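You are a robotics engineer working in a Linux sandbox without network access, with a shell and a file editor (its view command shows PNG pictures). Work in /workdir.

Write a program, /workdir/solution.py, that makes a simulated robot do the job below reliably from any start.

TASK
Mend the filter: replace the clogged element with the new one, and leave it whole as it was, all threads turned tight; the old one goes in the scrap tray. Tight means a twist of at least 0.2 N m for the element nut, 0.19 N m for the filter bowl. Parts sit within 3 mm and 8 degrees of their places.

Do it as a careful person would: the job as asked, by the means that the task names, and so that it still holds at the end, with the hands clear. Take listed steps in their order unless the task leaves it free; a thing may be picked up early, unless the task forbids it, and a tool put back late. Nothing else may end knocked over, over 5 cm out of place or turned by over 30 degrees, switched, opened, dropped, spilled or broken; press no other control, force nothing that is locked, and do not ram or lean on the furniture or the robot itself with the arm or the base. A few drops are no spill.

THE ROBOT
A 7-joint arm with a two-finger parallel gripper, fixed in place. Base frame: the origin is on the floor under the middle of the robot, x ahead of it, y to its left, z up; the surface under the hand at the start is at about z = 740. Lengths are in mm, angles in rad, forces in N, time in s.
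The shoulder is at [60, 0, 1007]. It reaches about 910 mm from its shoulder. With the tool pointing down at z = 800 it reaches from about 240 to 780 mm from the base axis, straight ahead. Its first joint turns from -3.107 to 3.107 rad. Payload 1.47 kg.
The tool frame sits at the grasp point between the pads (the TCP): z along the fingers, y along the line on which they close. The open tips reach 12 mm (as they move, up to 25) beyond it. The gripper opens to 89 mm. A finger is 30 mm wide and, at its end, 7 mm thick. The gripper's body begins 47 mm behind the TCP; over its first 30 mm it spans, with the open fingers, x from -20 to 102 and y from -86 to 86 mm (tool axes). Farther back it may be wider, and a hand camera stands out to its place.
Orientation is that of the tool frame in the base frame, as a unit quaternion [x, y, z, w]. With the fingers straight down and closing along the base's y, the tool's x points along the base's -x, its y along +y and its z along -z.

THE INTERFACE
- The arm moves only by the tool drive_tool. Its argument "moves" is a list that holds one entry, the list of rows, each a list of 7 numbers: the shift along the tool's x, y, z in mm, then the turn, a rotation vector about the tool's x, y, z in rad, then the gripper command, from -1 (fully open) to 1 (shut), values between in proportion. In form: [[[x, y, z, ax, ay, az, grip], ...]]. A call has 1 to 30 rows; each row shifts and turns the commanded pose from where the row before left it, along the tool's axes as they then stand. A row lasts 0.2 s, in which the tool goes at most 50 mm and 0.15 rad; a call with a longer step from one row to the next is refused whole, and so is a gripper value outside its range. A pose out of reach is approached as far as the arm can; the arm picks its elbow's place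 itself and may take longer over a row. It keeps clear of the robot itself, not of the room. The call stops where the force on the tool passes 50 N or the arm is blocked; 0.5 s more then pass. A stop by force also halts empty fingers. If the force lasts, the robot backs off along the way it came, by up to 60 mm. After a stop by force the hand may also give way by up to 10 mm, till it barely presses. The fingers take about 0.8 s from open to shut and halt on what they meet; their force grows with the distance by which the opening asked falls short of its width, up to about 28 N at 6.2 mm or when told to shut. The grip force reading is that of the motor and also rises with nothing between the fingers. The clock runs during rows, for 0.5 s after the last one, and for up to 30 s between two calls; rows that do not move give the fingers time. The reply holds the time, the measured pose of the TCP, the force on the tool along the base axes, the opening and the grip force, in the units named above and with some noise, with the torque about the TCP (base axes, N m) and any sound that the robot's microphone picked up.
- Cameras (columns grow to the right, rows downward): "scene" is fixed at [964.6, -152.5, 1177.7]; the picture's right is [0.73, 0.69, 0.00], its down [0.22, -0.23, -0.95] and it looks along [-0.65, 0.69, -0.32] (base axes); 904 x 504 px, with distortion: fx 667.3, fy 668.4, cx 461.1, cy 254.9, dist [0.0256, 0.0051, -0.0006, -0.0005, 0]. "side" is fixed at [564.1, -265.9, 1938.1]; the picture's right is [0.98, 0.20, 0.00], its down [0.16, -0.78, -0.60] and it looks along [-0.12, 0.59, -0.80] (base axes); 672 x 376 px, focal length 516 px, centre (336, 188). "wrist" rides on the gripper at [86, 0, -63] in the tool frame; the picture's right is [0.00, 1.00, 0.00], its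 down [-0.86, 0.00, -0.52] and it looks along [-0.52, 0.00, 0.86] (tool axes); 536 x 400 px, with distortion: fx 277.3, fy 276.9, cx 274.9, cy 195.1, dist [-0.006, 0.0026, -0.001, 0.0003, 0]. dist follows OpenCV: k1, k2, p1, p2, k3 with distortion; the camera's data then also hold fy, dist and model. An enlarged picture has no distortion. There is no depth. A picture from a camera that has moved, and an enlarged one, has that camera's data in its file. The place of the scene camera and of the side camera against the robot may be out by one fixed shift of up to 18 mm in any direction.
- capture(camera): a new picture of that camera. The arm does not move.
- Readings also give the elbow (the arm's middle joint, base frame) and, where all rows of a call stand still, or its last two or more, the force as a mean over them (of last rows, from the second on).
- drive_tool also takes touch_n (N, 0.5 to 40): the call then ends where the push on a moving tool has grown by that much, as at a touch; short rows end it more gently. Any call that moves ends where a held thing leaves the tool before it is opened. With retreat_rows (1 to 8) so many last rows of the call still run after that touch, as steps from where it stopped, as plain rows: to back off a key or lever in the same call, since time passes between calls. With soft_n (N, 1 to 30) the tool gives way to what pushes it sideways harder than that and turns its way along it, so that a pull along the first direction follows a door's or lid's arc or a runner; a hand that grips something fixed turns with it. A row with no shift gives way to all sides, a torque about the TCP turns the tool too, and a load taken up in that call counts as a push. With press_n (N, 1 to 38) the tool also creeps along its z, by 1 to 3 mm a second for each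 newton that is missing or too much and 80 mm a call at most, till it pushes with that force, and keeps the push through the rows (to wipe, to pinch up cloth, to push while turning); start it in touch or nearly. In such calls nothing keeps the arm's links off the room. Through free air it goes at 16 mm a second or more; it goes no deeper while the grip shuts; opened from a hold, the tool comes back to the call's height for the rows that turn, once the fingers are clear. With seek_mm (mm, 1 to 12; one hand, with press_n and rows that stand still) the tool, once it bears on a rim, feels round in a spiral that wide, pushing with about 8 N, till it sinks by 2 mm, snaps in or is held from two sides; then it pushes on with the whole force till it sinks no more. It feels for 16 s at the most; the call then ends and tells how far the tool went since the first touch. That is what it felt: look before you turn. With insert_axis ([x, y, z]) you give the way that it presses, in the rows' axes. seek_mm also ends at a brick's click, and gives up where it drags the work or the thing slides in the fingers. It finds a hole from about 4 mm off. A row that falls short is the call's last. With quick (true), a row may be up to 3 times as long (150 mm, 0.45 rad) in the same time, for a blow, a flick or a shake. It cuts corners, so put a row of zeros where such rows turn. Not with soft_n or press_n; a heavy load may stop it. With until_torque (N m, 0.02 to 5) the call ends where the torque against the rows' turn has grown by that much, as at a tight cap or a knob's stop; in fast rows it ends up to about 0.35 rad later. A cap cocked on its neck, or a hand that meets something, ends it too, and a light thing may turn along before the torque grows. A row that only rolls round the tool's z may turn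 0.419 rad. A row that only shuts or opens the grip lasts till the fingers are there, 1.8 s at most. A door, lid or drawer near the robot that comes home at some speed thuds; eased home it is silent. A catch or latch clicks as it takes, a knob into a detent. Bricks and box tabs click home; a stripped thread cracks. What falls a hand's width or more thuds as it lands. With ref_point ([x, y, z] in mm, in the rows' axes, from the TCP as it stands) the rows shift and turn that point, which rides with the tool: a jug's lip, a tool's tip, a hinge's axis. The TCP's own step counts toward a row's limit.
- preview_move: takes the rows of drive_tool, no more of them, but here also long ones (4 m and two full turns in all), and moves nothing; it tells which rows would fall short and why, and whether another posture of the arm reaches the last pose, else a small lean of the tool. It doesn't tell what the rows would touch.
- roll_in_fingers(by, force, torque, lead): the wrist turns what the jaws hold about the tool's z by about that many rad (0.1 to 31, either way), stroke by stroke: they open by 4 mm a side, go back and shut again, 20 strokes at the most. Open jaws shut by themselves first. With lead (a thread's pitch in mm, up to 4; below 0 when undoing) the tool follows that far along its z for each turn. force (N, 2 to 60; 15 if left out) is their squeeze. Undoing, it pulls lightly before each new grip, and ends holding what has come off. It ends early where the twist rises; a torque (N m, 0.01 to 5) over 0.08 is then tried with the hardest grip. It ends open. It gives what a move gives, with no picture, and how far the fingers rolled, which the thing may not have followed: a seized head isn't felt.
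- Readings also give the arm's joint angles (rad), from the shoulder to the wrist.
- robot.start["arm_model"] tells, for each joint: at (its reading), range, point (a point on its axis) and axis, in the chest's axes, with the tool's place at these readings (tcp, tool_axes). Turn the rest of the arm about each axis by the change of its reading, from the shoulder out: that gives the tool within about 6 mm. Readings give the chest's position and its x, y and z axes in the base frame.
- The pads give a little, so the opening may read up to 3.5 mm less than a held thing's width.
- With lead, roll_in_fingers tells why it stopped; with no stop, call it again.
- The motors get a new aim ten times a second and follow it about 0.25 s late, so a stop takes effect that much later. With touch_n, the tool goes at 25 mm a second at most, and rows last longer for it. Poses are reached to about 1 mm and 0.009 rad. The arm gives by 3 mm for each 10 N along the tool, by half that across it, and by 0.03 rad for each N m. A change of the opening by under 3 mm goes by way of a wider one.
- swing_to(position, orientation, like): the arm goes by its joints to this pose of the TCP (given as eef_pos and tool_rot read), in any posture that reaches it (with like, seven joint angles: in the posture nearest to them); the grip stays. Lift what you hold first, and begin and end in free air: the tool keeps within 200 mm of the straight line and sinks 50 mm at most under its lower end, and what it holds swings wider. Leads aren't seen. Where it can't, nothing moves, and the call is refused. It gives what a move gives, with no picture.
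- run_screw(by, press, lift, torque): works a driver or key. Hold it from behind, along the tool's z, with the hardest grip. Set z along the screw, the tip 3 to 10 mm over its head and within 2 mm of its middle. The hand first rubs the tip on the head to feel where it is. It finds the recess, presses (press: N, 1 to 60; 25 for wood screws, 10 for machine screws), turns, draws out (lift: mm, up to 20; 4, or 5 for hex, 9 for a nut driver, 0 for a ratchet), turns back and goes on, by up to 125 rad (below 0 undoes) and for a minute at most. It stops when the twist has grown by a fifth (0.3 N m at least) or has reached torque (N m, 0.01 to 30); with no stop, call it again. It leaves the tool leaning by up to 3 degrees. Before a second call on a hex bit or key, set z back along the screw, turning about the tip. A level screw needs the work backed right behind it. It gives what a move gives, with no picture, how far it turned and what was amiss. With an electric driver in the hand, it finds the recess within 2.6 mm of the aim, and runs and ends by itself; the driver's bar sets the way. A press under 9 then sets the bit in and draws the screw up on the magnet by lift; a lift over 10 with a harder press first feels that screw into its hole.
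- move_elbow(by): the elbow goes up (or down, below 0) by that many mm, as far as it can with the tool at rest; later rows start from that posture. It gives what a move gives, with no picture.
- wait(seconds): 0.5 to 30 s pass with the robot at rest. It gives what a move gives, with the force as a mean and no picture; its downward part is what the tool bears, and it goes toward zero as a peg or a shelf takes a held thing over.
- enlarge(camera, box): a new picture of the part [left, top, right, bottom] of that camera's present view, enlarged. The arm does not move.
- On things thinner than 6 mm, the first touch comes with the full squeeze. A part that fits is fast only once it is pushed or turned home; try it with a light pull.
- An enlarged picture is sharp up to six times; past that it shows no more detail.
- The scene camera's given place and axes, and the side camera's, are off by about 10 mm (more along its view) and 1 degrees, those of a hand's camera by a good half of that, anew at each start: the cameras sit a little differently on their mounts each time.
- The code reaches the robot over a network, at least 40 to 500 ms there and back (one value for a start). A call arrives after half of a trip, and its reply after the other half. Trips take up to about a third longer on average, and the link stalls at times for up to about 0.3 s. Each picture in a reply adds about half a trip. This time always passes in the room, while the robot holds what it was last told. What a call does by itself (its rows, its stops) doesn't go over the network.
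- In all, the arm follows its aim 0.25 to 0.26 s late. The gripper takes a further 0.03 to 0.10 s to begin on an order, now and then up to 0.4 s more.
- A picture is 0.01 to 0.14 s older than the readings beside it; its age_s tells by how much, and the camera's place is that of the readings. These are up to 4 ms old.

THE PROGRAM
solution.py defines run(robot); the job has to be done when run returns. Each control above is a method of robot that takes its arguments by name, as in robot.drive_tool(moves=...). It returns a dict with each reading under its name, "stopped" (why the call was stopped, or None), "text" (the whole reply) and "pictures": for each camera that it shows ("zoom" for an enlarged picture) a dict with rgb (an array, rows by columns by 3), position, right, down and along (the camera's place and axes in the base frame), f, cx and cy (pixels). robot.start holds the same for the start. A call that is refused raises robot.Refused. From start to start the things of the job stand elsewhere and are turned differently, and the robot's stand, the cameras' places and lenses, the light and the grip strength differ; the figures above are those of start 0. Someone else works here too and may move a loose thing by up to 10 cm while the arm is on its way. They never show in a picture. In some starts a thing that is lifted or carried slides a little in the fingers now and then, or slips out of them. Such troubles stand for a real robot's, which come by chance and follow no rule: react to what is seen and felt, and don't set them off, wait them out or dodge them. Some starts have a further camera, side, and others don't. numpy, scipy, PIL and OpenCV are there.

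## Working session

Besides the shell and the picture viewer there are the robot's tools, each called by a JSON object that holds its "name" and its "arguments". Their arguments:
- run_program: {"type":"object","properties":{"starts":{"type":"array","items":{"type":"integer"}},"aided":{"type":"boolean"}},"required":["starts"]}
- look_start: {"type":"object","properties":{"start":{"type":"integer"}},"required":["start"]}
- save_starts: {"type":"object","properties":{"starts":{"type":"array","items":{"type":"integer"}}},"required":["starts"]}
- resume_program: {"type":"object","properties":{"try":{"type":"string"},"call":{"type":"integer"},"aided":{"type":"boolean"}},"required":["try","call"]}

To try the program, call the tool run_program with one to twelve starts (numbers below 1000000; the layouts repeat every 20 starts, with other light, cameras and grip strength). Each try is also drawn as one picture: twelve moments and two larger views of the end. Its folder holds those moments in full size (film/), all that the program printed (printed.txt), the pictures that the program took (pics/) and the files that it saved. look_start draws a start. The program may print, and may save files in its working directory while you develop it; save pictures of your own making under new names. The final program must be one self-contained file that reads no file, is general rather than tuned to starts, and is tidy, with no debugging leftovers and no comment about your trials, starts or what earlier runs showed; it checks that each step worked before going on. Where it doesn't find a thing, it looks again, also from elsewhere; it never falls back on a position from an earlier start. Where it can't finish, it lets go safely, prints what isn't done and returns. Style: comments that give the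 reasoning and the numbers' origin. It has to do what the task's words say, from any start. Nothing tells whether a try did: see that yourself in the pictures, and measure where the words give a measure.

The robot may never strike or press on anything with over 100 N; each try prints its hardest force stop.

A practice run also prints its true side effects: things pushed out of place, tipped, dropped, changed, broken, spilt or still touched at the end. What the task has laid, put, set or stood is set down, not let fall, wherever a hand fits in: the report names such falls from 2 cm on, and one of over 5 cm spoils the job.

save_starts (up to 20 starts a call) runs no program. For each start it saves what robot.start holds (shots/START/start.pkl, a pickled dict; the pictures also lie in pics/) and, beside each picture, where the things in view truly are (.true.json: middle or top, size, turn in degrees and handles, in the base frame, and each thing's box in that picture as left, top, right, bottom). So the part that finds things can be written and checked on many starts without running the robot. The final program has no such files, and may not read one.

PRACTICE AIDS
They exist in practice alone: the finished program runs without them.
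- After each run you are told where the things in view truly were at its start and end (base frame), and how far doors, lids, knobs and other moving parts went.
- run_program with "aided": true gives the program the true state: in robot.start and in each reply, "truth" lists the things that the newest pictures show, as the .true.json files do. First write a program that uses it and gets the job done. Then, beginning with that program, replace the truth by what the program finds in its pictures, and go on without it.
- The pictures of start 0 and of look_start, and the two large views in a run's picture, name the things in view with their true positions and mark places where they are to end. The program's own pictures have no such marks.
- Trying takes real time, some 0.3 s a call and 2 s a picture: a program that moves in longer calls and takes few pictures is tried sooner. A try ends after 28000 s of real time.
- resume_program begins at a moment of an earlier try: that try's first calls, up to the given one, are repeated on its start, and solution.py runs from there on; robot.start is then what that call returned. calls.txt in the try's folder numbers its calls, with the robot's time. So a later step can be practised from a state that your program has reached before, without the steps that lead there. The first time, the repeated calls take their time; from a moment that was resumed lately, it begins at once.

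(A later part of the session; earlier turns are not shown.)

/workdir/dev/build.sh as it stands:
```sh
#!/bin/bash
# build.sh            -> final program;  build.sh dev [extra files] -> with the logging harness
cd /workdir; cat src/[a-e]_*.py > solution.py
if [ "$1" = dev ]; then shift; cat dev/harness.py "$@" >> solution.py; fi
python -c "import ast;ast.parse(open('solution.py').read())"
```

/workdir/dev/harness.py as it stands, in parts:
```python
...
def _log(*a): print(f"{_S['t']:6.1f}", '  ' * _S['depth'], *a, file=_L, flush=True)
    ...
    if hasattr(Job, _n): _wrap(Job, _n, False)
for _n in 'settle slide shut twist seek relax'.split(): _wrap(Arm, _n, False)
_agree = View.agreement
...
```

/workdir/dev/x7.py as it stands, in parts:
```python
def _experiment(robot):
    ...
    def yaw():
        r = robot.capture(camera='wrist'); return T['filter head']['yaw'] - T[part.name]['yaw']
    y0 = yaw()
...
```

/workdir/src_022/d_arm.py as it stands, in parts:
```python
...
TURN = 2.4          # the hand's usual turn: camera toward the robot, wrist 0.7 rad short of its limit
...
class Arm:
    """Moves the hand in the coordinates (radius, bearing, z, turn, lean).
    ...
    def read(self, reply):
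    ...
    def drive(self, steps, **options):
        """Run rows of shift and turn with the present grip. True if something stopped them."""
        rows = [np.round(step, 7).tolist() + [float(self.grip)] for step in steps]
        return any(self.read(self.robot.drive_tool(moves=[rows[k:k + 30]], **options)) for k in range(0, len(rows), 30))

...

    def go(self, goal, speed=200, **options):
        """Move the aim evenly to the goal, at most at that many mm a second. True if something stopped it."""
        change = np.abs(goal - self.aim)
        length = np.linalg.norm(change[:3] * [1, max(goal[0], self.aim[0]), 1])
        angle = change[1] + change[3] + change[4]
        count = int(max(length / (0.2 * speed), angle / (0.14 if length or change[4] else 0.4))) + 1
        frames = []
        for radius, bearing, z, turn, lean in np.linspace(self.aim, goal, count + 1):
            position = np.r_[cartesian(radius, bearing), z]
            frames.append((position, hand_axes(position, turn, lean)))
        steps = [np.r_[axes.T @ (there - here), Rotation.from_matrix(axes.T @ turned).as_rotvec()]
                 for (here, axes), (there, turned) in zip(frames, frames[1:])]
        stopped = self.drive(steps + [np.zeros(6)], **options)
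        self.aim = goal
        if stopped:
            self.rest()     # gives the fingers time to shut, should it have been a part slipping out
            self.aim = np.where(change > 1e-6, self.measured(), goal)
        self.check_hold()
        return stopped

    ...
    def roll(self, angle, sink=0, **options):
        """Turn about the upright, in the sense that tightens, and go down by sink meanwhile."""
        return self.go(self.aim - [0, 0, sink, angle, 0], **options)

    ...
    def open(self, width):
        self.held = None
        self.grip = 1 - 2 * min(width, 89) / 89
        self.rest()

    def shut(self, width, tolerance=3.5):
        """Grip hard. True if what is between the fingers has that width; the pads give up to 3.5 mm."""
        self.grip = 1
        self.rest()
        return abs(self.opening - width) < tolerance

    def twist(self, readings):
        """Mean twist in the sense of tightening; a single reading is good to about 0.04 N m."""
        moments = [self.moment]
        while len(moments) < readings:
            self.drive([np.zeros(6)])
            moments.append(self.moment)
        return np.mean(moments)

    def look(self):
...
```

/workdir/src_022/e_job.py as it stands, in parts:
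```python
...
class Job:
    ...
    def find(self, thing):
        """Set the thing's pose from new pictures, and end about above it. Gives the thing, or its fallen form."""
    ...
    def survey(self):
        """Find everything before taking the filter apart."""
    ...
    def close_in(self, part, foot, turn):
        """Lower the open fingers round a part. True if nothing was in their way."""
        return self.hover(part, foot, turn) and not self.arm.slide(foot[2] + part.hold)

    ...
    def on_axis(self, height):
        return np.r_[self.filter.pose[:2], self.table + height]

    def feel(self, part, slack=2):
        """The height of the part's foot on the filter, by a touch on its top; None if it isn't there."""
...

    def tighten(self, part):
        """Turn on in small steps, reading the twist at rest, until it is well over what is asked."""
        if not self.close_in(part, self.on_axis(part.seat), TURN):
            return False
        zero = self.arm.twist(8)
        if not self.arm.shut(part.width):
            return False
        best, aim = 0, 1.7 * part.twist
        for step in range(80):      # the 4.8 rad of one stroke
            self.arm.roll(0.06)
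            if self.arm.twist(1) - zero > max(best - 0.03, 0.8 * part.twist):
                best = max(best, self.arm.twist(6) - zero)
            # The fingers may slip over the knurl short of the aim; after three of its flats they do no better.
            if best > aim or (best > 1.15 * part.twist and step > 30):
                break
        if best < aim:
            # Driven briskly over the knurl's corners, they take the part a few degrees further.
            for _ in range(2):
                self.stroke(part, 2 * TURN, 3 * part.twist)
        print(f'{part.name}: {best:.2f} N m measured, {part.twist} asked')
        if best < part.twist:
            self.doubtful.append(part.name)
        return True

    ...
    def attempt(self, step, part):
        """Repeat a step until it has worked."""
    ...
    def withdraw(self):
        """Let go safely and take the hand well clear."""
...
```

```bash
cd /workdir; for f in runs/025_start*/log.txt; do echo == $f mode $(grep -m1 'ST ' $f | awk '{print $3}'); grep 'ST ' $f | awk '{printf "%s/%d/%s/%.1f/%.0f ", $5, $7, $9, $11-800, $13}'; echo; done
```

```text
== runs/025_start62/log.txt mode 0
0/0/48.0/48.7/0 0/0/26.8/48.7/0 0.06/3/26.8/48.7/-0 0.07/6/26.8/48.7/0 0.06/7/26.8/48.5/-0 0.06/7/26.8/48.2/-0 0.03/7/26.5/47.7/0 0.01/7/25.9/47.4/-2 0.01/9/25.9/47.4/-0 0.09/12/25.8/47.4/-3 0.11/14/25.8/47.4/-3 0.15/17/25.8/47.4/-3 0.14/20/25.8/47.5/-3 0.21/23/25.8/47.5/-3 0.22/26/25.8/47.5/-3 0.22/28/26.0/47.5/-3 0.27/31/26.0/47.5/-3 0.29/33/26.0/47.5/-3 0.22/34/26.4/47.4/-3 0.17/34/26.8/47.4/-3 0.16/34/26.8/47.3/-3 0.14/35/26.8/47.3/-3 0.12/35/26.8/47.3/-3 0.08/35/26.8/47.6/-3 0.03/35/26.2/47.6/-2 0.00/35/26.2/47.6/-2 0.02/35/25.8/47.7/-2 0.16/35/25.5/47.7/-3 0.29/35/25.9/47.8/-3 0.21/36/26.3/47.6/-3 0.18/36/26.3/47.5/-4 0.17/36/26.9/47.5/-4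 
== runs/025_start65/log.txt mode 3
0/0/47.7/45.6/0 0/0/26.7/46.6/3 0.18/3/26.7/46.6/3 0.15/7/26.7/46.7/3 0.15/9/26.7/46.7/3 0.10/12/26.7/46.8/3 0.08/15/26.7/46.8/3 0.11/15/26.5/46.9/3 0.03/15/26.5/47.0/3 0.11/15/26.1/47.0/3 0.09/17/25.5/47.0/3 0.10/20/25.5/47.0/3 0.01/23/25.5/47.0/3 0.10/27/25.5/46.9/3 0.09/30/25.5/46.9/3 0.08/32/25.5/46.9/3 0.10/36/25.5/46.9/3 0.09/39/25.5/46.9/4 0.12/42/25.5/47.0/4 0.12/45/25.5/47.0/4 0.12/49/25.5/47.0/4 0.14/52/25.5/47.0/4 0.13/55/25.5/46.9/4 0.15/58/26.0/46.9/4 0.18/61/26.0/46.9/4 0.13/65/26.0/46.9/4 0.16/68/26.0/46.9/5 0.12/71/26.0/46.9/4 0.12/75/26.0/46.9/4 0.23/77/26.0/46.9/4 0.18/80/26.0/47.1/4 0.13/83/26.0/47.1/4 
== runs/025_start74/log.txt mode 2
0/0/47.7/46.4/0 0/0/26.6/46.7/1 0.08/3/26.6/46.7/0 0.07/7/26.6/46.7/-0 0.07/10/26.6/46.7/0 0.07/14/26.6/46.7/-0 0.07/17/26.6/46.7/0 0.08/21/26.6/46.7/0 0.06/24/26.6/46.7/0 0.11/27/26.6/46.7/1 0.17/31/26.6/46.7/0 0.08/31/26.6/47.0/0 0.08/34/26.6/47.0/1 0.08/38/26.6/47.0/0 0.08/41/26.6/47.0/2 0.09/42/26.6/47.0/1 0.07/42/26.6/47.0/1 0.07/43/26.6/47.0/1 0.06/43/26.7/47.1/1 -0.03/43/26.0/47.1/0 0.07/43/26.0/47.1/3 0.19/46/25.6/47.1/3 0.08/47/25.6/47.1/3 0.08/50/25.6/47.1/0 0.12/54/25.6/47.1/0 0.12/57/25.6/47.1/2 0.07/61/25.6/47.1/2 0.10/63/26.0/47.1/2 0.12/66/26.0/47.1/2 0.12/70/26.0/47.1/1 0.14/73/26.0/47.0/3 0.21/76/26.0/47.0/1 
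== runs/025_start77/log.txt mode 0
0/0/47.6/48.1/-0 0/0/26.3/48.1/0 0.07/1/26.0/47.9/-0 0.05/4/26.0/47.9/0 0.05/6/26.0/47.9/0 0.06/9/25.5/47.8/0 0.06/12/25.5/47.7/0 0.10/15/25.5/47.7/0 0.15/18/25.5/47.6/-0 0.21/20/25.5/47.6/0 0.20/23/25.5/47.6/-0 0.21/26/26.0/47.5/0 0.27/29/26.0/47.5/-0 0.24/29/26.6/47.3/-0 0.18/30/26.6/47.2/-0 0.17/30/26.9/47.2/0 0.12/30/26.9/47.3/-0 0.06/30/26.9/47.4/-0 0.08/30/26.9/47.4/0 0.04/30/26.9/47.4/-0 -0.10/30/26.1/47.3/-0 -0.05/30/26.1/47.3/-0 0.11/30/25.7/47.3/-0 0.32/31/26.0/47.3/-0 0.22/32/26.4/47.2/0 0.22/32/26.4/47.2/0 0.17/32/26.8/47.2/0 0.17/33/26.8/47.2/-0 0.12/33/26.8/47.2/-0 0.04/33/26.8/47.2/-0 -0.00/33/26.8/47.4/-3 0.03/33/26.7/47.5/-6 
== runs/025_start78/log.txt mode 1
0/0/47.7/47.4/0 0/1/26.7/47.4/-1 0.06/4/26.7/47.4/0 0.09/7/26.7/47.4/0 0.12/11/26.7/47.4/0 0.15/14/26.7/47.4/0 0.08/17/26.7/47.3/0 0.10/17/26.7/47.2/1 0.07/18/26.7/47.1/0 0.09/18/26.7/47.1/1 0.05/18/26.7/47.1/0 -0.00/18/26.5/47.1/0 -0.10/18/26.0/47.2/-1 0.06/18/25.9/47.3/0 0.13/19/25.9/47.4/-0 0.13/22/25.9/47.4/-0 0.16/25/25.9/47.4/-0 0.22/27/26.1/47.3/-0 0.25/30/26.1/47.4/-1 0.34/32/26.1/47.3/-0 0.22/33/26.1/47.4/-5 0.16/33/26.9/47.4/-5 0.09/33/26.9/47.4/-2 0.11/33/26.9/47.2/-0 0.00/33/26.9/47.2/0 0.01/33/26.9/47.2/0 -0.03/33/26.3/47.2/0 -0.08/33/26.0/47.2/-1 -0.00/33/25.5/47.3/-0 0.18/34/25.5/47.3/0 0.37/34/25.9/47.3/-0 0.23/35/26.4/47.2/0 
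== runs/025_start79/log.txt mode 0
0/0/47.6/48.3/0 0/0/25.7/48.4/0 0.03/2/25.7/48.3/0 0.07/5/25.7/48.2/0 0.11/8/25.7/48.3/-0 0.07/10/25.7/48.2/0 0.05/13/25.7/48.1/1 0.14/16/25.7/48.0/-4 0.15/19/25.7/48.0/-5 0.14/22/25.7/47.9/-5 0.22/24/26.0/47.9/-1 0.18/27/26.0/47.8/-4 0.27/30/26.0/47.8/-4 0.22/32/26.4/47.8/-4 0.19/32/26.4/47.4/-5 0.16/32/27.0/47.4/-5 0.13/33/27.0/47.4/-4 0.11/33/27.0/47.4/-5 0.05/33/27.0/47.4/-4 0.02/33/27.0/47.4/-4 -0.06/33/26.4/47.4/-4 -0.06/33/26.1/47.5/-4 0.13/33/25.7/47.7/-1 0.18/33/25.8/47.7/-4 0.24/34/26.5/47.6/-4 0.14/34/26.5/47.5/-4 0.20/34/26.9/47.5/-5 0.17/34/26.9/47.5/-5 0.08/34/26.9/47.5/-4 0.08/34/26.9/47.5/-4 -0.01/34/26.9/47.5/-4 -0.07/34/26.4/47.5/-4 
== runs/025_start80/log.txt mode 2
0/0/48.3/46.7/0 0/0/26.4/46.8/0 0.08/3/26.4/46.8/-0 0.11/7/26.4/46.7/0 0.11/10/26.4/46.7/1 0.14/14/26.4/46.7/1 0.11/18/26.4/46.7/-0 0.12/21/26.4/46.7/0 0.10/24/26.4/46.7/0 0.11/28/26.4/46.7/-3 0.26/31/26.4/46.7/-3 0.13/34/26.4/46.7/-0 0.13/38/26.4/46.7/-0 0.13/41/26.4/46.7/0 0.11/45/26.4/46.7/0 0.23/46/26.8/46.7/-0 0.14/49/26.8/46.8/-0 0.11/52/26.8/46.8/-3 0.14/52/26.8/47.1/-1 0.11/52/26.8/47.2/-1 0.04/52/26.8/47.2/0 0.02/52/26.5/47.3/-3 -0.02/52/26.5/47.3/-2 -0.02/52/26.0/47.3/1 0.19/52/25.2/47.2/2 0.30/53/26.2/47.1/3 0.15/55/26.2/47.0/-0 0.14/58/26.2/47.0/0 0.26/61/26.2/46.9/-0 0.19/62/26.5/46.8/0 0.16/65/26.5/46.8/0 0.14/68/26.5/46.8/-0 
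== runs/025_start81/log.txt mode 3
0/0/47.3/45.5/-0 0/0/26.8/46.8/3 0.09/3/26.8/46.8/3 0.11/7/26.8/46.8/3 0.09/10/26.8/46.8/3 0.09/14/26.8/46.8/2 0.09/17/26.8/46.8/6 0.12/20/26.8/46.8/4 0.13/24/26.8/46.8/4 0.10/27/26.8/46.8/4 0.07/30/26.8/46.8/3 0.12/33/26.8/46.8/4 0.10/37/26.8/46.8/4 0.11/40/26.8/46.8/3 0.12/43/26.8/46.8/2 0.06/45/26.8/46.8/3 0.22/46/26.8/46.8/5 0.23/46/26.8/47.0/4 0.15/46/26.8/47.0/3 0.11/46/26.4/47.1/3 0.07/46/26.4/47.1/6 0.13/46/26.1/47.0/5 0.16/47/25.7/47.0/4 0.12/51/25.7/47.0/4 0.15/54/25.7/47.0/4 0.14/57/25.7/47.0/2 0.15/60/25.7/46.8/2 0.12/63/25.7/46.8/3 0.12/66/25.7/46.8/2 0.13/69/25.7/46.8/2 0.16/73/25.7/46.8/2 0.12/76/25.7/47.1/2 
== runs/025_start83/log.txt mode 1
0/0/48.1/47.5/-0 0/0/25.7/47.7/1 0.07/3/25.7/47.7/0 0.10/7/25.7/47.7/0 0.12/10/25.7/47.6/1 0.09/13/25.7/47.6/0 0.13/17/25.7/47.6/-0 0.18/20/25.8/47.6/-0 0.20/22/25.8/47.5/-0 0.24/25/25.8/47.5/0 0.17/26/26.6/47.5/-0 0.20/26/26.6/47.4/-0 0.17/26/26.8/47.4/-0 0.10/26/26.8/47.4/-0 0.07/27/26.8/47.2/0 0.04/27/26.8/47.2/0 -0.00/27/26.3/47.2/-0 -0.02/26/26.3/47.2/0 -0.02/26/26.1/47.2/1 0.17/27/25.3/47.2/0 0.21/27/26.2/47.3/0 0.26/28/26.3/47.3/0 0.16/28/26.3/47.3/0 0.16/28/27.1/47.2/0 0.05/28/27.1/47.2/-0 0.08/28/27.1/47.3/0 0.07/28/27.1/47.3/-0 0.04/28/26.6/47.3/0 -0.04/28/26.6/47.3/0 -0.01/28/25.8/47.4/0 0.18/28/25.5/47.4/-0 0.24/29/26.0/47.6/-1 
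== runs/025_start84/log.txt mode 2
0/0/47.6/47.3/0 0/0/26.2/47.0/3 0.08/4/26.2/47.0/1 0.06/7/26.2/47.0/1 0.05/11/26.2/46.9/1 0.07/14/26.2/46.9/1 0.09/18/26.2/46.9/1 0.09/21/25.8/46.9/1 0.09/25/25.8/46.9/0 0.09/28/25.8/46.9/1 0.09/32/26.3/46.9/0 0.09/35/26.3/47.1/1 0.09/38/26.3/47.1/0 0.09/42/26.3/47.1/0 0.09/45/26.3/47.1/0 0.25/46/26.3/47.1/-0 0.14/47/27.0/47.0/-0 0.12/50/27.0/47.0/-0 0.12/54/27.0/47.0/0 0.11/56/27.0/47.0/-0 0.13/57/27.0/47.1/0 0.12/57/27.0/47.1/2 0.07/58/27.0/47.2/0 0.04/58/27.0/47.2/0 -0.05/58/26.5/47.2/0 -0.06/58/26.5/47.2/-0 0.09/58/26.0/47.1/0 0.13/59/25.8/46.9/-0 0.27/60/25.8/46.9/0 0.19/62/26.1/46.9/0 0.13/65/26.1/46.9/-0 0.13/68/26.1/46.9/-0 
== runs/025_start86/log.txt mode 1
0/0/48.0/48.0/-0 0/0/26.7/47.9/-0 0.04/1/26.4/47.6/0 -0.02/1/26.0/47.7/0 0.05/3/26.0/47.6/1 0.06/5/26.0/47.6/-0 0.06/8/25.8/47.6/0 0.11/11/25.8/47.6/1 0.13/13/25.8/47.6/0 0.13/16/25.8/47.6/0 0.18/19/25.8/47.6/1 0.20/21/25.9/47.5/0 0.21/24/25.9/47.5/1 0.17/26/25.9/47.5/-0 0.16/27/26.4/47.5/0 0.15/27/26.8/47.2/-0 0.16/27/26.8/47.2/0 0.09/27/26.8/47.2/0 0.10/27/26.8/47.2/0 0.04/27/26.8/47.2/-0 0.04/27/26.5/47.2/-0 -0.04/27/25.8/47.2/0 0.07/27/25.5/47.2/0 0.20/28/25.5/47.2/0 0.21/28/26.1/47.2/0 0.12/28/26.1/47.2/-0 0.17/29/26.6/47.1/0 0.16/29/26.6/47.1/0 0.06/29/26.6/47.0/-0 0.05/29/26.6/47.0/0 0.08/29/26.6/47.0/0 -0.02/29/26.3/47.2/-0 
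== runs/025_start87/log.txt mode 3
0/0/47.6/46.0/1 0/0/26.5/46.7/2 0.09/3/26.5/46.7/3 0.12/6/26.5/46.7/3 0.12/10/26.5/46.7/3 0.14/13/26.5/46.6/3 0.11/16/26.5/46.7/3 0.12/19/26.5/46.7/4 0.12/22/26.5/46.7/4 0.12/25/26.5/46.7/5 0.11/28/26.5/46.7/4 0.10/28/26.1/47.1/3 0.10/30/26.1/47.1/3 0.11/30/26.3/47.0/3 0.12/31/25.6/47.0/3 0.13/34/25.6/47.0/3 0.14/37/25.6/47.0/4 0.13/41/25.6/47.1/3 0.16/44/25.6/47.0/4 0.15/46/25.6/47.0/4 0.15/50/25.6/47.0/6 0.20/53/25.6/47.1/4 0.13/56/25.6/47.2/4 0.13/60/25.6/47.2/5 0.17/63/25.6/47.2/5 0.14/66/25.6/47.2/5 0.17/70/25.6/47.2/5 0.17/73/25.6/47.0/5 0.23/76/25.6/47.0/5 0.17/77/25.9/47.0/5 0.22/81/25.9/47.0/4 0.18/84/25.9/47.0/4 
```

```bash
cd /workdir && cat > dev/x8.py <<'EOF'

def _experiment(robot):
    job = Job(robot); arm = job.arm; T = _S['truth']; part = job.nut
    h = [t for t in robot.start['truth'] if t['name'] == 'filter head'][0]['centre']
    mode = {(601, -72): 0, (567, -2): 1, (418, -68): 2, (396, 366): 3, (363, 591): 1, (466, 45): 0, (414, 400): 2, (366, 501): 3, (581, 37): 2, (587, 137): 1, (307, 389): 0, (330, 429): 3}
    mode = min(mode.items(), key=lambda m: np.hypot(m[0][0] - h[0], m[0][1] - h[1]))[1]
    job.survey()
    if mode == 3: part = job.bowl
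    else: job.attempt(job.remove, job.bowl)
    job.find(job.filter); job.feel(part); job.close_in(part, job.on_axis(part.seat + 0.7), TURN)
    def yaw():
        r = robot.capture(camera='wrist'); return T['filter head']['yaw'] - T[part.name]['yaw']
    y0 = yaw()
    def st(tag): _log('ST', mode, tag, 'past', (yaw() - y0 + 180) % 360 - 180, 'op', arm.opening, 'z', arm.position[2], 'head', T['filter head']['yaw'])
    zero = arm.twist(8); arm.shut(part.width)
    n = (15, 10, 6, 10)[mode]; tw = []
    for k in range(78):
        arm.drive([[0, 0, 0, 0, 0, 0.06 / n]] * n); arm.aim[3] -= 0.06; tw.append(arm.moment - zero)
        if k % 6 == 5 or mode == 3: st(','.join(f'{100 * t:.0f}' for t in tw[-6 if mode < 3 else -1:]))
        if mode == 3 and np.mean(tw[-2:]) > 0.55: break
    if mode == 3:
        for k in range(8): arm.drive([np.zeros(6)]); _log('REST', arm.moment - zero)
    arm.open(part.width + 22); job.withdraw()
EOF
dev/build.sh dev dev/x8.py && echo ok
```

```text
ok
```

{"name": "run_program", "arguments": {"starts": [74,77,78,79,62,65,80,81,83,84,86,87], "aided": true}}

```text
start 74: the program ran to its end; ended at 504 s after 225 calls; force stops 0; side effects: none; picture: runs/026_start74/film.png
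truly, at the start (base frame, mm): filter head middle [414.0, 400.0, 787.0], turned -126.0 degrees; new element middle [564.0, 332.0, 759.0], turned 11.0 degrees; element nut middle [414.0, 400.0, 829.0], turned -126.0 degrees; filter bowl middle [414.0, 400.0, 819.0], turned -126.0 degrees; clogged element middle [414.0, 400.0, 803.0], turned -126.0 degrees; scrap tray top [275.0, 684.0, 744.0], turned -45.0 degrees
truly, at the end (base frame, mm): filter head middle [415.0, 400.0, 787.0], turned -126.0 degrees; new element middle [564.0, 332.0, 759.0], turned 11.0 degrees; element nut middle [415.0, 400.0, 829.0], turned -166.0 degrees; filter bowl middle [284.0, 491.0, 785.0], turned 31.0 degrees; clogged element middle [415.0, 400.0, 803.0], turned -127.0 degrees; scrap tray top [275.0, 684.0, 744.0], turned -45.0 degrees; filter leaflet middle [665.0, 523.0, 873.0], turned -44.0 degrees; scrap tray middle [275.0, 684.0, 755.0], turned -45.0 degrees

start 77: the program ran to its end; ended at 474 s after 227 calls; force stops 0; side effects: none; picture: runs/026_start77/film.png
truly, at the start (base frame, mm): filter head middle [581.0, 37.0, 787.0], turned -80.0 degrees; new element middle [561.0, -143.0, 759.0], turned 105.0 degrees; element nut middle [581.0, 37.0, 829.0], turned -80.0 degrees; filter bowl middle [581.0, 37.0, 819.0], turned -80.0 degrees; clogged element middle [581.0, 37.0, 803.0], turned -80.0 degrees; scrap tray top [578.0, 289.0, 744.0], turned -90.0 degrees
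truly, at the end (base frame, mm): filter head middle [581.0, 37.0, 787.0], turned -80.0 degrees; new element middle [561.0, -143.0, 759.0], turned 105.0 degrees; element nut middle [581.0, 37.0, 829.0], turned -122.0 degrees; filter bowl middle [435.0, 1.0, 785.0], turned 49.0 degrees; clogged element middle [581.0, 37.0, 803.0], turned -81.0 degrees; scrap tray top [578.0, 289.0, 744.0], turned -90.0 degrees; filter leaflet middle [819.0, 93.0, 873.0], turned -75.0 degrees; scrap tray middle [578.0, 289.0, 755.0], turned -90.0 degrees

start 78: the program ran to its end; ended at 555 s after 224 calls; force stops 0; side effects: none; picture: runs/026_start78/film.png
truly, at the start (base frame, mm): filter head middle [587.0, 137.0, 787.0], turned -18.0 degrees; new element middle [500.0, -86.0, 759.0], turned 119.0 degrees; element nut middle [587.0, 137.0, 829.0], turned -18.0 degrees; filter bowl middle [587.0, 137.0, 819.0], turned -18.0 degrees; clogged element middle [587.0, 137.0, 803.0], turned -18.0 degrees; scrap tray top [578.0, 339.0, 744.0], turned -90.0 degrees
truly, at the end (base frame, mm): filter head middle [587.0, 137.0, 787.0], turned -18.0 degrees; new element middle [500.0, -86.0, 759.0], turned 119.0 degrees; element nut middle [587.0, 137.0, 829.0], turned -65.0 degrees; filter bowl middle [600.0, -25.0, 785.0], turned -130.0 degrees; clogged element middle [587.0, 137.0, 803.0], turned -18.0 degrees; scrap tray top [578.0, 339.0, 744.0], turned -90.0 degrees; scrap tray middle [578.0, 339.0, 755.0], turned -90.0 degrees; filter leaflet middle [863.0, 133.0, 873.0], turned -86.0 degrees

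start 79: the program ran to its end; ended at 666 s after 255 calls; force stops 0; side effects: none; picture: runs/026_start79/film.png
truly, at the start (base frame, mm): filter head middle [601.0, -72.0, 787.0], turned -54.0 degrees; new element middle [456.0, -96.0, 759.0], turned 41.0 degrees; element nut middle [601.0, -72.0, 829.0], turned -54.0 degrees; filter bowl middle [601.0, -72.0, 819.0], turned -54.0 degrees; clogged element middle [601.0, -72.0, 803.0], turned -54.0 degrees; scrap tray top [578.0, 239.0, 744.0], turned -90.0 degrees
truly, at the end (base frame, mm): filter head middle [601.0, -72.0, 787.0], turned -54.0 degrees; new element middle [456.0, -96.0, 759.0], turned 41.0 degrees; element nut middle [601.0, -72.0, 829.0], turned -98.0 degrees; filter bowl middle [510.0, -205.0, 785.0], turned -149.0 degrees; clogged element middle [601.0, -72.0, 803.0], turned -55.0 degrees; scrap tray top [578.0, 239.0, 744.0], turned -90.0 degrees; filter leaflet middle [881.0, -49.0, 873.0], turned -75.0 degrees; scrap tray middle [578.0, 239.0, 755.0], turned -90.0 degrees

start 62: the program ran to its end; ended at 506 s after 226 calls; force stops 0; side effects: none; picture: runs/026_start62/film.png
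truly, at the start (base frame, mm): filter head middle [363.0, 591.0, 787.0], turned 3.0 degrees; new element middle [480.0, 498.0, 759.0], turned -20.0 degrees; element nut middle [363.0, 591.0, 829.0], turned 3.0 degrees; filter bowl middle [363.0, 591.0, 819.0], turned 3.0 degrees; clogged element middle [363.0, 591.0, 803.0], turned 3.0 degrees; scrap tray top [169.0, 719.0, 744.0], turned -45.0 degrees; scrap tray middle [169.0, 719.0, 755.0], turned -45.0 degrees
truly, at the end (base frame, mm): filter head middle [363.0, 590.0, 787.0], turned 3.0 degrees; new element middle [480.0, 498.0, 759.0], turned -20.0 degrees; element nut middle [363.0, 590.0, 829.0], turned -40.0 degrees; filter bowl middle [360.0, 440.0, 785.0], turned -36.0 degrees; clogged element middle [363.0, 590.0, 803.0], turned 2.0 degrees; scrap tray top [169.0, 719.0, 744.0], turned -45.0 degrees; scrap tray middle [169.0, 719.0, 755.0], turned -45.0 degrees; filter leaflet middle [572.0, 810.0, 873.0], turned -47.0 degrees

start 65: the program ran to its end; ended at 158 s after 64 calls; force stops 0; side effects: none; picture: runs/026_start65/film.png
truly, at the start (base frame, mm): filter head middle [366.0, 501.0, 787.0], turned -34.0 degrees; new element middle [463.0, 359.0, 759.0], turned -176.0 degrees; element nut middle [366.0, 501.0, 829.0], turned -34.0 degrees; filter bowl middle [366.0, 501.0, 819.0], turned -34.0 degrees; clogged element middle [366.0, 501.0, 803.0], turned -34.0 degrees; scrap tray top [275.0, 684.0, 744.0], turned -45.0 degrees
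truly, at the end (base frame, mm): filter head middle [366.0, 501.0, 787.0], turned -35.0 degrees; new element middle [463.0, 359.0, 759.0], turned -176.0 degrees; element nut middle [366.0, 501.0, 829.0], turned -35.0 degrees; filter bowl middle [366.0, 501.0, 819.0], turned -35.0 degrees; clogged element middle [366.0, 501.0, 803.0], turned -35.0 degrees; scrap tray top [275.0, 684.0, 744.0], turned -45.0 degrees; scrap tray middle [275.0, 684.0, 755.0], turned -45.0 degrees; filter leaflet middle [617.0, 694.0, 873.0], turned -41.0 degrees

start 80: the program ran to its end; ended at 679 s after 222 calls; force stops 0; side effects: none; picture: runs/026_start80/film.png
truly, at the start (base frame, mm): filter head middle [307.0, 389.0, 787.0], turned -11.0 degrees; new element middle [578.0, 382.0, 759.0], turned 43.0 degrees; element nut middle [307.0, 389.0, 829.0], turned -11.0 degrees; filter bowl middle [307.0, 389.0, 819.0], turned -11.0 degrees; clogged element middle [307.0, 389.0, 803.0], turned -11.0 degrees; scrap tray top [240.0, 648.0, 744.0], turned -45.0 degrees
truly, at the end (base frame, mm): filter head middle [307.0, 389.0, 787.0], turned -12.0 degrees; new element middle [578.0, 382.0, 759.0], turned 43.0 degrees; element nut middle [307.0, 389.0, 829.0], turned -62.0 degrees; filter bowl middle [376.0, 531.0, 785.0], turned 67.0 degrees; clogged element middle [307.0, 389.0, 803.0], turned -12.0 degrees; scrap tray top [240.0, 648.0, 744.0], turned -45.0 degrees; scrap tray middle [240.0, 648.0, 755.0], turned -45.0 degrees

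start 81: the program ran to its end; ended at 146 s after 64 calls; force stops 0; side effects: none; picture: runs/026_start81/film.png
truly, at the start (base frame, mm): filter head middle [396.0, 366.0, 787.0], turned -92.0 degrees; new element middle [634.0, 355.0, 759.0], turned 16.0 degrees; element nut middle [396.0, 366.0, 829.0], turned -92.0 degrees; filter bowl middle [396.0, 366.0, 819.0], turned -92.0 degrees; clogged element middle [396.0, 366.0, 803.0], turned -92.0 degrees; scrap tray top [240.0, 648.0, 744.0], turned -45.0 degrees
truly, at the end (base frame, mm): filter head middle [396.0, 366.0, 787.0], turned -92.0 degrees; new element middle [634.0, 355.0, 759.0], turned 16.0 degrees; element nut middle [396.0, 366.0, 829.0], turned -92.0 degrees; filter bowl middle [396.0, 366.0, 819.0], turned -92.0 degrees; clogged element middle [396.0, 366.0, 803.0], turned -92.0 degrees; scrap tray top [240.0, 648.0, 744.0], turned -45.0 degrees; scrap tray middle [240.0, 648.0, 755.0], turned -45.0 degrees; filter leaflet middle [593.0, 717.0, 873.0], turned -60.0 degrees

start 83: the program ran to its end; ended at 548 s after 194 calls; force stops 0; side effects: none; picture: runs/026_start83/film.png
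truly, at the start (base frame, mm): filter head middle [466.0, 45.0, 787.0], turned -71.0 degrees; new element middle [519.0, -120.0, 759.0], turned -152.0 degrees; element nut middle [466.0, 45.0, 829.0], turned -71.0 degrees; filter bowl middle [466.0, 45.0, 819.0], turned -71.0 degrees; clogged element middle [466.0, 45.0, 803.0], turned -71.0 degrees; scrap tray top [578.0, 239.0, 744.0], turned -90.0 degrees; scrap tray middle [578.0, 239.0, 755.0], turned -90.0 degrees
truly, at the end (base frame, mm): filter head middle [465.0, 44.0, 787.0], turned -71.0 degrees; new element middle [519.0, -120.0, 759.0], turned -152.0 degrees; element nut middle [465.0, 44.0, 829.0], turned -114.0 degrees; filter bowl middle [410.0, 221.0, 785.0], turned -49.0 degrees; clogged element middle [465.0, 44.0, 803.0], turned -72.0 degrees; scrap tray top [578.0, 239.0, 744.0], turned -90.0 degrees; scrap tray middle [578.0, 239.0, 755.0], turned -90.0 degrees; filter leaflet middle [732.0, -181.0, 873.0], turned -82.0 degrees

start 84: the program ran to its end; ended at 522 s after 225 calls; force stops 0; side effects: none; picture: runs/026_start84/film.png
truly, at the start (base frame, mm): filter head middle [418.0, -68.0, 787.0], turned -83.0 degrees; new element middle [623.0, -270.0, 759.0], turned -105.0 degrees; element nut middle [418.0, -68.0, 829.0], turned -83.0 degrees; filter bowl middle [418.0, -68.0, 819.0], turned -83.0 degrees; clogged element middle [418.0, -68.0, 803.0], turned -83.0 degrees; scrap tray top [578.0, 239.0, 744.0], turned -90.0 degrees
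truly, at the end (base frame, mm): filter head middle [419.0, -68.0, 787.0], turned -84.0 degrees; new element middle [623.0, -270.0, 759.0], turned -105.0 degrees; element nut middle [419.0, -68.0, 829.0], turned -123.0 degrees; filter bowl middle [566.0, -29.0, 785.0], turned 39.0 degrees; clogged element middle [419.0, -68.0, 803.0], turned -84.0 degrees; scrap tray top [578.0, 239.0, 744.0], turned -90.0 degrees; scrap tray middle [578.0, 239.0, 755.0], turned -90.0 degrees; filter leaflet middle [817.0, -144.0, 873.0], turned -103.0 degrees

start 86: the program ran to its end; ended at 535 s after 225 calls; force stops 0; side effects: none; picture: runs/026_start86/film.png
truly, at the start (base frame, mm): filter head middle [567.0, -2.0, 787.0], turned -90.0 degrees; new element middle [375.0, 191.0, 759.0], turned 46.0 degrees; element nut middle [567.0, -2.0, 829.0], turned -90.0 degrees; filter bowl middle [567.0, -2.0, 819.0], turned -90.0 degrees; clogged element middle [567.0, -2.0, 803.0], turned -90.0 degrees; scrap tray top [528.0, 339.0, 744.0], turned -90.0 degrees; filter leaflet middle [769.0, -17.0, 873.0], turned -96.0 degrees
truly, at the end (base frame, mm): filter head middle [566.0, -2.0, 787.0], turned -90.0 degrees; new element middle [375.0, 191.0, 759.0], turned 46.0 degrees; element nut middle [566.0, -2.0, 829.0], turned -128.0 degrees; filter bowl middle [417.0, 0.0, 785.0], turned 108.0 degrees; clogged element middle [566.0, -2.0, 803.0], turned -90.0 degrees; scrap tray top [528.0, 339.0, 744.0], turned -90.0 degrees; filter leaflet middle [769.0, -17.0, 873.0], turned -96.0 degrees; scrap tray middle [528.0, 339.0, 755.0], turned -90.0 degrees

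start 87: the program ran to its end; ended at 148 s after 64 calls; force stops 0; side effects: none; picture: runs/026_start87/film.png
truly, at the start (base frame, mm): filter head middle [330.0, 429.0, 787.0], turned -36.0 degrees; new element middle [533.0, 486.0, 759.0], turned 97.0 degrees; element nut middle [330.0, 429.0, 829.0], turned -36.0 degrees; filter bowl middle [330.0, 429.0, 819.0], turned -36.0 degrees; clogged element middle [330.0, 429.0, 803.0], turned -36.0 degrees; scrap tray top [275.0, 684.0, 744.0], turned -45.0 degrees
truly, at the end (base frame, mm): filter head middle [330.0, 429.0, 787.0], turned -36.0 degrees; new element middle [533.0, 486.0, 759.0], turned 97.0 degrees; element nut middle [330.0, 429.0, 829.0], turned -36.0 degrees; filter bowl middle [330.0, 429.0, 819.0], turned -36.0 degrees; clogged element middle [330.0, 429.0, 803.0], turned -36.0 degrees; scrap tray top [275.0, 684.0, 744.0], turned -45.0 degrees; scrap tray middle [275.0, 684.0, 755.0], turned -45.0 degrees; filter leaflet middle [645.0, 688.0, 873.0], turned -59.0 degrees
```

```bash
cd /workdir; for f in runs/026_start*/log.txt; do echo == $f mode $(grep -m1 'ST ' $f | awk '{print $3}'); grep ' ST ' $f | awk '{printf "%s [%d z%.1f] ", $4, $6, $10-800}'; grep REST $f | awk '{printf "R%.2f ", $3}'; echo; done
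```

```text
== runs/026_start62/log.txt mode 1
11,18,13,12,10,2 [6 z49.6] 19,15,22,17,29,34 [21 z49.5] 46,34,34,27,22,17 [28 z49.5] 23,17,9,4,3,15 [28 z49.5] 29,26,28,8,18,23 [32 z49.7] 15,14,7,8,0,28 [32 z50.2] 28,33,31,15,21,11 [35 z50.2] 14,7,8,3,21,42 [36 z50.1] 33,31,27,25,17,16 [38 z50.0] 18,10,8,14,21,51 [39 z49.9] 26,26,21,23,16,12 [40 z49.5] 6,8,-1,20,41,24 [41 z49.4] 30,29,23,12,16,16 [43 z49.5] 
== runs/026_start65/log.txt mode 3
56 [0 z76.0] R0.56 R0.52 R0.48 R0.50 R0.52 R0.57 R0.55 R0.54 
== runs/026_start74/log.txt mode 2
12,12,26,21,22,23 [12 z49.0] 12,5,6,-2,27,36 [16 z49.2] 34,30,29,29,21,30 [27 z49.6] 28,21,16,1,11,10 [28 z50.2] 5,26,44,17,34,26 [30 z50.0] 18,12,11,10,3,-2 [31 z49.7] 23,33,33,16,23,22 [33 z49.5] 21,22,15,5,0,17 [34 z49.5] 29,38,28,25,26,23 [36 z49.9] 23,15,-2,-5,7,23 [36 z50.0] 47,33,35,28,28,22 [38 z49.8] 11,11,8,2,19,34 [39 z49.7] 34,28,34,26,28,20 [40 z49.4] 
== runs/026_start77/log.txt mode 2
9,11,14,24,23,19 [14 z49.5] 32,33,31,38,35,24 [27 z49.4] 29,29,22,16,17,6 [29 z49.6] 7,15,27,19,34,39 [31 z49.9] 27,27,13,20,13,4 [32 z49.6] -1,27,37,34,31,16 [34 z49.6] 19,26,18,14,0,4 [35 z49.4] 17,31,49,36,33,22 [37 z49.3] 19,17,15,14,8,3 [38 z49.8] 25,45,33,35,29,15 [40 z49.6] 17,10,11,2,-2,29 [40 z50.1] 31,38,30,25,27,24 [42 z50.4] 14,7,8,0,24,46 [42 z50.3] 
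== runs/026_start78/log.txt mode 1
14,17,21,23,25,24 [16 z49.7] 23,18,20,8,0,0 [18 z49.3] 28,31,29,42,43,31 [28 z49.3] 29,26,32,26,17,12 [31 z49.2] 10,0,18,26,43,32 [33 z49.3] 38,31,11,13,-5,13 [35 z49.4] 3,-5,25,25,40,36 [37 z50.1] 37,23,22,19,20,13 [39 z49.9] 9,5,24,41,40,40 [41 z49.5] 33,21,26,13,17,1 [42 z49.4] 4,24,28,42,28,35 [44 z49.6] 15,30,26,21,11,5 [45 z49.7] 14,14,42,31,30,36 [47 z49.5] 
== runs/026_start79/log.txt mode 0
13,14,7,21,24,19 [14 z50.3] 27,31,33,31,20,21 [24 z50.1] 23,21,17,9,6,-11 [25 z50.0] 27,38,32,33,23,24 [30 z50.0] 22,21,9,4,-2,5 [30 z50.3] 23,18,40,26,12,26 [34 z50.3] 21,13,5,-2,-1,14 [34 z50.0] 33,27,28,26,20,20 [37 z49.7] 18,4,-8,2,-1,25 [37 z49.8] 30,27,29,23,21,6 [40 z50.2] 15,8,4,-2,19,33 [41 z50.2] 32,26,21,15,19,8 [42 z49.7] 8,1,-6,23,38,41 [44 z49.8] 
== runs/026_start80/log.txt mode 0
6,19,22,22,26,25 [16 z49.7] 18,9,14,14,2,-3 [19 z49.9] 10,22,42,29,50,30 [30 z50.1] 37,33,27,26,18,20 [34 z50.3] 11,6,1,18,31,27 [36 z50.3] 35,31,17,13,21,13 [39 z50.1] 5,13,16,25,37,33 [41 z50.0] 38,19,26,14,19,18 [42 z49.9] 12,-18,19,37,41,25 [44 z50.2] 26,13,12,8,15,12 [45 z50.0] 10,18,11,46,36,31 [47 z49.7] 32,22,19,11,12,12 [48 z50.0] 6,19,48,34,32,30 [50 z50.3] 
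== runs/026_start81/log.txt mode 3
57 [0 z75.9] R0.58 R0.52 R0.55 R0.58 R0.53 R0.56 R0.55 R0.54 
== runs/026_start83/log.txt mode 0
14,8,13,23,30,32 [18 z49.8] 27,22,15,17,21,10 [23 z49.6] 12,7,8,-9,17,24 [25 z49.6] 28,32,20,21,20,8 [29 z49.5] 15,11,6,-3,19,28 [30 z50.1] 25,31,21,14,17,13 [33 z50.1] 13,1,-1,11,31,28 [34 z50.3] 32,30,19,16,9,5 [36 z50.7] -5,-1,5,20,42,26 [37 z50.8] 17,19,17,16,12,1 [39 z51.0] 7,-3,11,28,28,23 [40 z50.7] 24,19,17,4,5,4 [41 z50.3] -4,22,39,33,18,25 [43 z50.0] 
== runs/026_start84/log.txt mode 2
12,14,21,22,24,29 [17 z49.4] 29,17,16,13,7,2 [19 z49.8] -6,10,25,35,40,36 [27 z50.0] 26,26,20,20,17,10 [27 z50.2] 10,5,12,29,38,24 [29 z50.1] 25,20,24,20,3,4 [30 z49.9] 3,-6,26,43,34,34 [32 z49.9] 29,29,15,16,11,9 [33 z49.8] -7,24,27,30,35,18 [34 z49.7] 21,15,17,11,7,-10 [35 z50.2] 22,19,38,23,27,15 [37 z49.6] 24,16,11,12,3,11 [37 z49.5] 26,31,32,29,22,17 [39 z49.3] 
== runs/026_start86/log.txt mode 1
10,-2,12,13,16,22 [10 z49.8] 25,20,28,31,31,27 [23 z49.7] 27,23,22,12,9,8 [25 z49.9] 12,-4,21,37,26,27 [27 z49.9] 21,18,14,14,8,5 [29 z50.0] 3,5,20,30,16,20 [31 z49.9] 26,20,18,12,2,-2 [32 z49.5] -2,25,35,36,25,25 [34 z49.4] 12,11,18,13,10,6 [35 z49.4] 16,24,35,32,24,24 [37 z49.4] 19,16,5,6,5,-8 [37 z49.7] 21,20,31,21,30,20 [39 z49.7] 20,12,12,2,-8,16 [39 z49.7] 
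== runs/026_start87/log.txt mode 3
62 [0 z76.2] R0.63 R0.60 R0.61 R0.60 R0.58 R0.57 R0.61 R0.59 
```

```bash
cd /workdir && for f in runs/022_start*/log.txt; do awk '/tighten\(filter bowl/,/tighten ->/' $f | grep -E "twist|shut" | awk '{printf "%s:%s ", $1, $4}'; echo; done
```

```text
1129.7:-0.01 1131.2:True 1136.4:0.15 1141.6:0.21 1146.8:0.28 1152.0:0.30 1157.3:0.32 
1234.0:-0.01 1235.6:True 1241.5:0.17 1247.4:0.21 1253.3:0.23 1259.2:0.29 1265.1:0.33 
1189.7:0.01 1191.2:True 1196.7:0.19 1202.2:0.15 1207.9:0.27 1213.3:0.28 1218.8:0.33 1224.2:0.54 
1356.0:0.01 1357.7:True 1365.0:0.26 1372.2:0.30 1379.5:0.31 1386.7:0.44 
1197.4:0.00 1199.0:True 1205.0:0.19 1211.1:0.21 1217.0:0.27 1222.9:0.31 1229.0:0.32 1234.8:0.34 
1114.7:0.00 1116.1:True 1121.4:0.18 1126.8:0.21 1132.1:0.22 1137.5:0.30 1142.8:0.30 1148.1:0.33 1153.5:0.50 
1380.2:-0.01 1381.9:True 1388.4:0.32 
1173.9:-0.01 1175.3:True 1180.1:0.33 
1155.3:-0.01 1156.7:True 1161.5:0.19 1166.2:0.23 1171.0:0.27 1175.8:0.30 1180.6:0.30 1185.3:0.33 
1219.1:0.01 1220.6:True 1227.3:0.23 1232.9:0.26 1238.5:0.29 1244.2:0.32 1249.8:0.43 
1250.5:0.00 1252.0:True 1257.9:0.29 1263.9:0.31 1269.7:0.49 
1286.9:0.00 1288.4:True 1293.7:0.24 1299.0:0.32 1304.4:0.30 1309.7:0.29 1317.2:0.41 
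```

```bash
cd /workdir && python - <<'EOF'
import re
p='src/d_arm.py'; s=open(p).read()
s=s.replace('''    def go(self, goal, speed=200, **options):
        """Move the aim evenly to the goal, at most at that many mm a second. True if something stopped it."""''','''    def go(self, goal, speed=200, rate=2, **options):
        """Move the aim evenly to the goal, within that speed (mm/s) and rate (rad/s). True if something stopped it."""''')
s=s.replace('''        count = int(max(length / (0.2 * speed), angle / (0.14 if length or change[4] else 0.4))) + 1
''','''        if length or change[4]:
            rate = min(rate, 0.7)       # only a pure roll may turn more than 0.15 rad in a row's 0.2 s
        count = int(max(length / speed, angle / rate) / 0.2) + 1
''')
s=s.replace('''    def twist(self, readings):
        """Mean twist in the sense of tightening; a single reading is good to about 0.04 N m."""
        moments = [self.moment]
        while len(moments) < readings:
            self.drive([np.zeros(6)])
            moments.append(self.moment)
        return np.mean(moments)
''','''    def twist_at_rest(self):
        """A new reading of the twist in the sense of tightening, good to about 0.04 N m."""
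        self.drive([np.zeros(6)])
        return self.moment
''')
open(p,'w').write(s)
p='src/e_job.py'; s=open(p).read()
a=s.index('    def tighten(self, part):'); b=s.index("        print(f'{part.name}: {best")
s=s[:a]+'''    def tighten(self, part):
        """Turn on slowly until the twist holds at twice what is asked.

        The fingers slip over the nut's knurl at some 0.3 N m; each of its corners then takes it a little further.
        """
        if not self.close_in(part, self.on_axis(part.seat), TURN):
            return False
        zero = np.mean([self.arm.twist_at_rest() for _ in range(8)])
        if not self.arm.shut(part.width):
            return False
        twists, best, aim = [0], 0, 2 * part.twist
        while best < aim and len(twists) <= 80:     # the 4.8 rad of one stroke
            if twists[-1] < aim:
                self.arm.roll(0.06, rate=0.03, until_torque=part.twist)     # the bowl ends at a hard stop
                twists.append(self.arm.moment - zero)
            else:
                twists.append(self.arm.twist_at_rest() - zero)
            best = max(best, sum(twists[-4:]) / 4)  # a mean of four halves the noise
'''+s[b:]
open(p,'w').write(s)
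p='dev/harness.py'; s=open(p).read()
s=s.replace("'settle slide shut twist seek relax'","'settle slide shut seek relax'")
s+='''
_roll = Arm.roll
def _r(self, angle, *a, **k):
    r = _roll(self, angle, *a, **k)
    if 'rate' in k: _log(f'TW {self.moment:.2f} {int(r)} z {self.position[2]}')
    return r
Arm.roll = _r
'''
open(p,'w').write(s)
EOF
dev/build.sh dev && grep -n "twist" src/*.py | cut -c1-150
```

```text
src/a_head.py:5:height of contact or the twist at the wrist. Units are mm, rad, N and N m.
src/b_shapes.py:53:    twist: float = 0            # what the task calls tight
src/d_arm.py:167:    def twist_at_rest(self):
src/d_arm.py:168:        """A new reading of the twist in the sense of tightening, good to about 0.04 N m."""
src/e_job.py:17:        self.bowl = Part('filter bowl', BOWL, CAP, width=34, hold=101, seat=34, pitch=2, entry=40, twist=0.19)
src/e_job.py:18:        self.nut = Part('element nut', NUT, NUT_FACE, width=26, hold=27, seat=82.2, pitch=1, entry=88.2, twist=0.2)
src/e_job.py:24:        self.doubtful = []      # parts whose twist could not be shown to be enough
src/e_job.py:507:        """Turn the part from a new grip, following its thread. True if the twist rose to the limit."""
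src/e_job.py:611:        """Turn on slowly until the twist holds at twice what is asked.
src/e_job.py:617:        zero = np.mean([self.arm.twist_at_rest() for _ in range(8)])
src/e_job.py:620:        twists, best, aim = [0], 0, 2 * part.twist
src/e_job.py:621:        while best < aim and len(twists) <= 80:     # the 4.8 rad of one stroke
src/e_job.py:622:            if twists[-1] < aim:
src/e_job.py:623:                self.arm.roll(0.06, rate=0.03, until_torque=part.twist)     # the bowl ends at a hard stop
src/e_job.py:624:                twists.append(self.arm.moment - zero)
src/e_job.py:626:                twists.append(self.arm.twist_at_rest() - zero)
src/e_job.py:627:            best = max(best, sum(twists[-4:]) / 4)  # a mean of four halves the noise
src/e_job.py:628:        print(f'{part.name}: {best:.2f} N m measured, {part.twist} asked')
src/e_job.py:629:        if best < part.twist:
```

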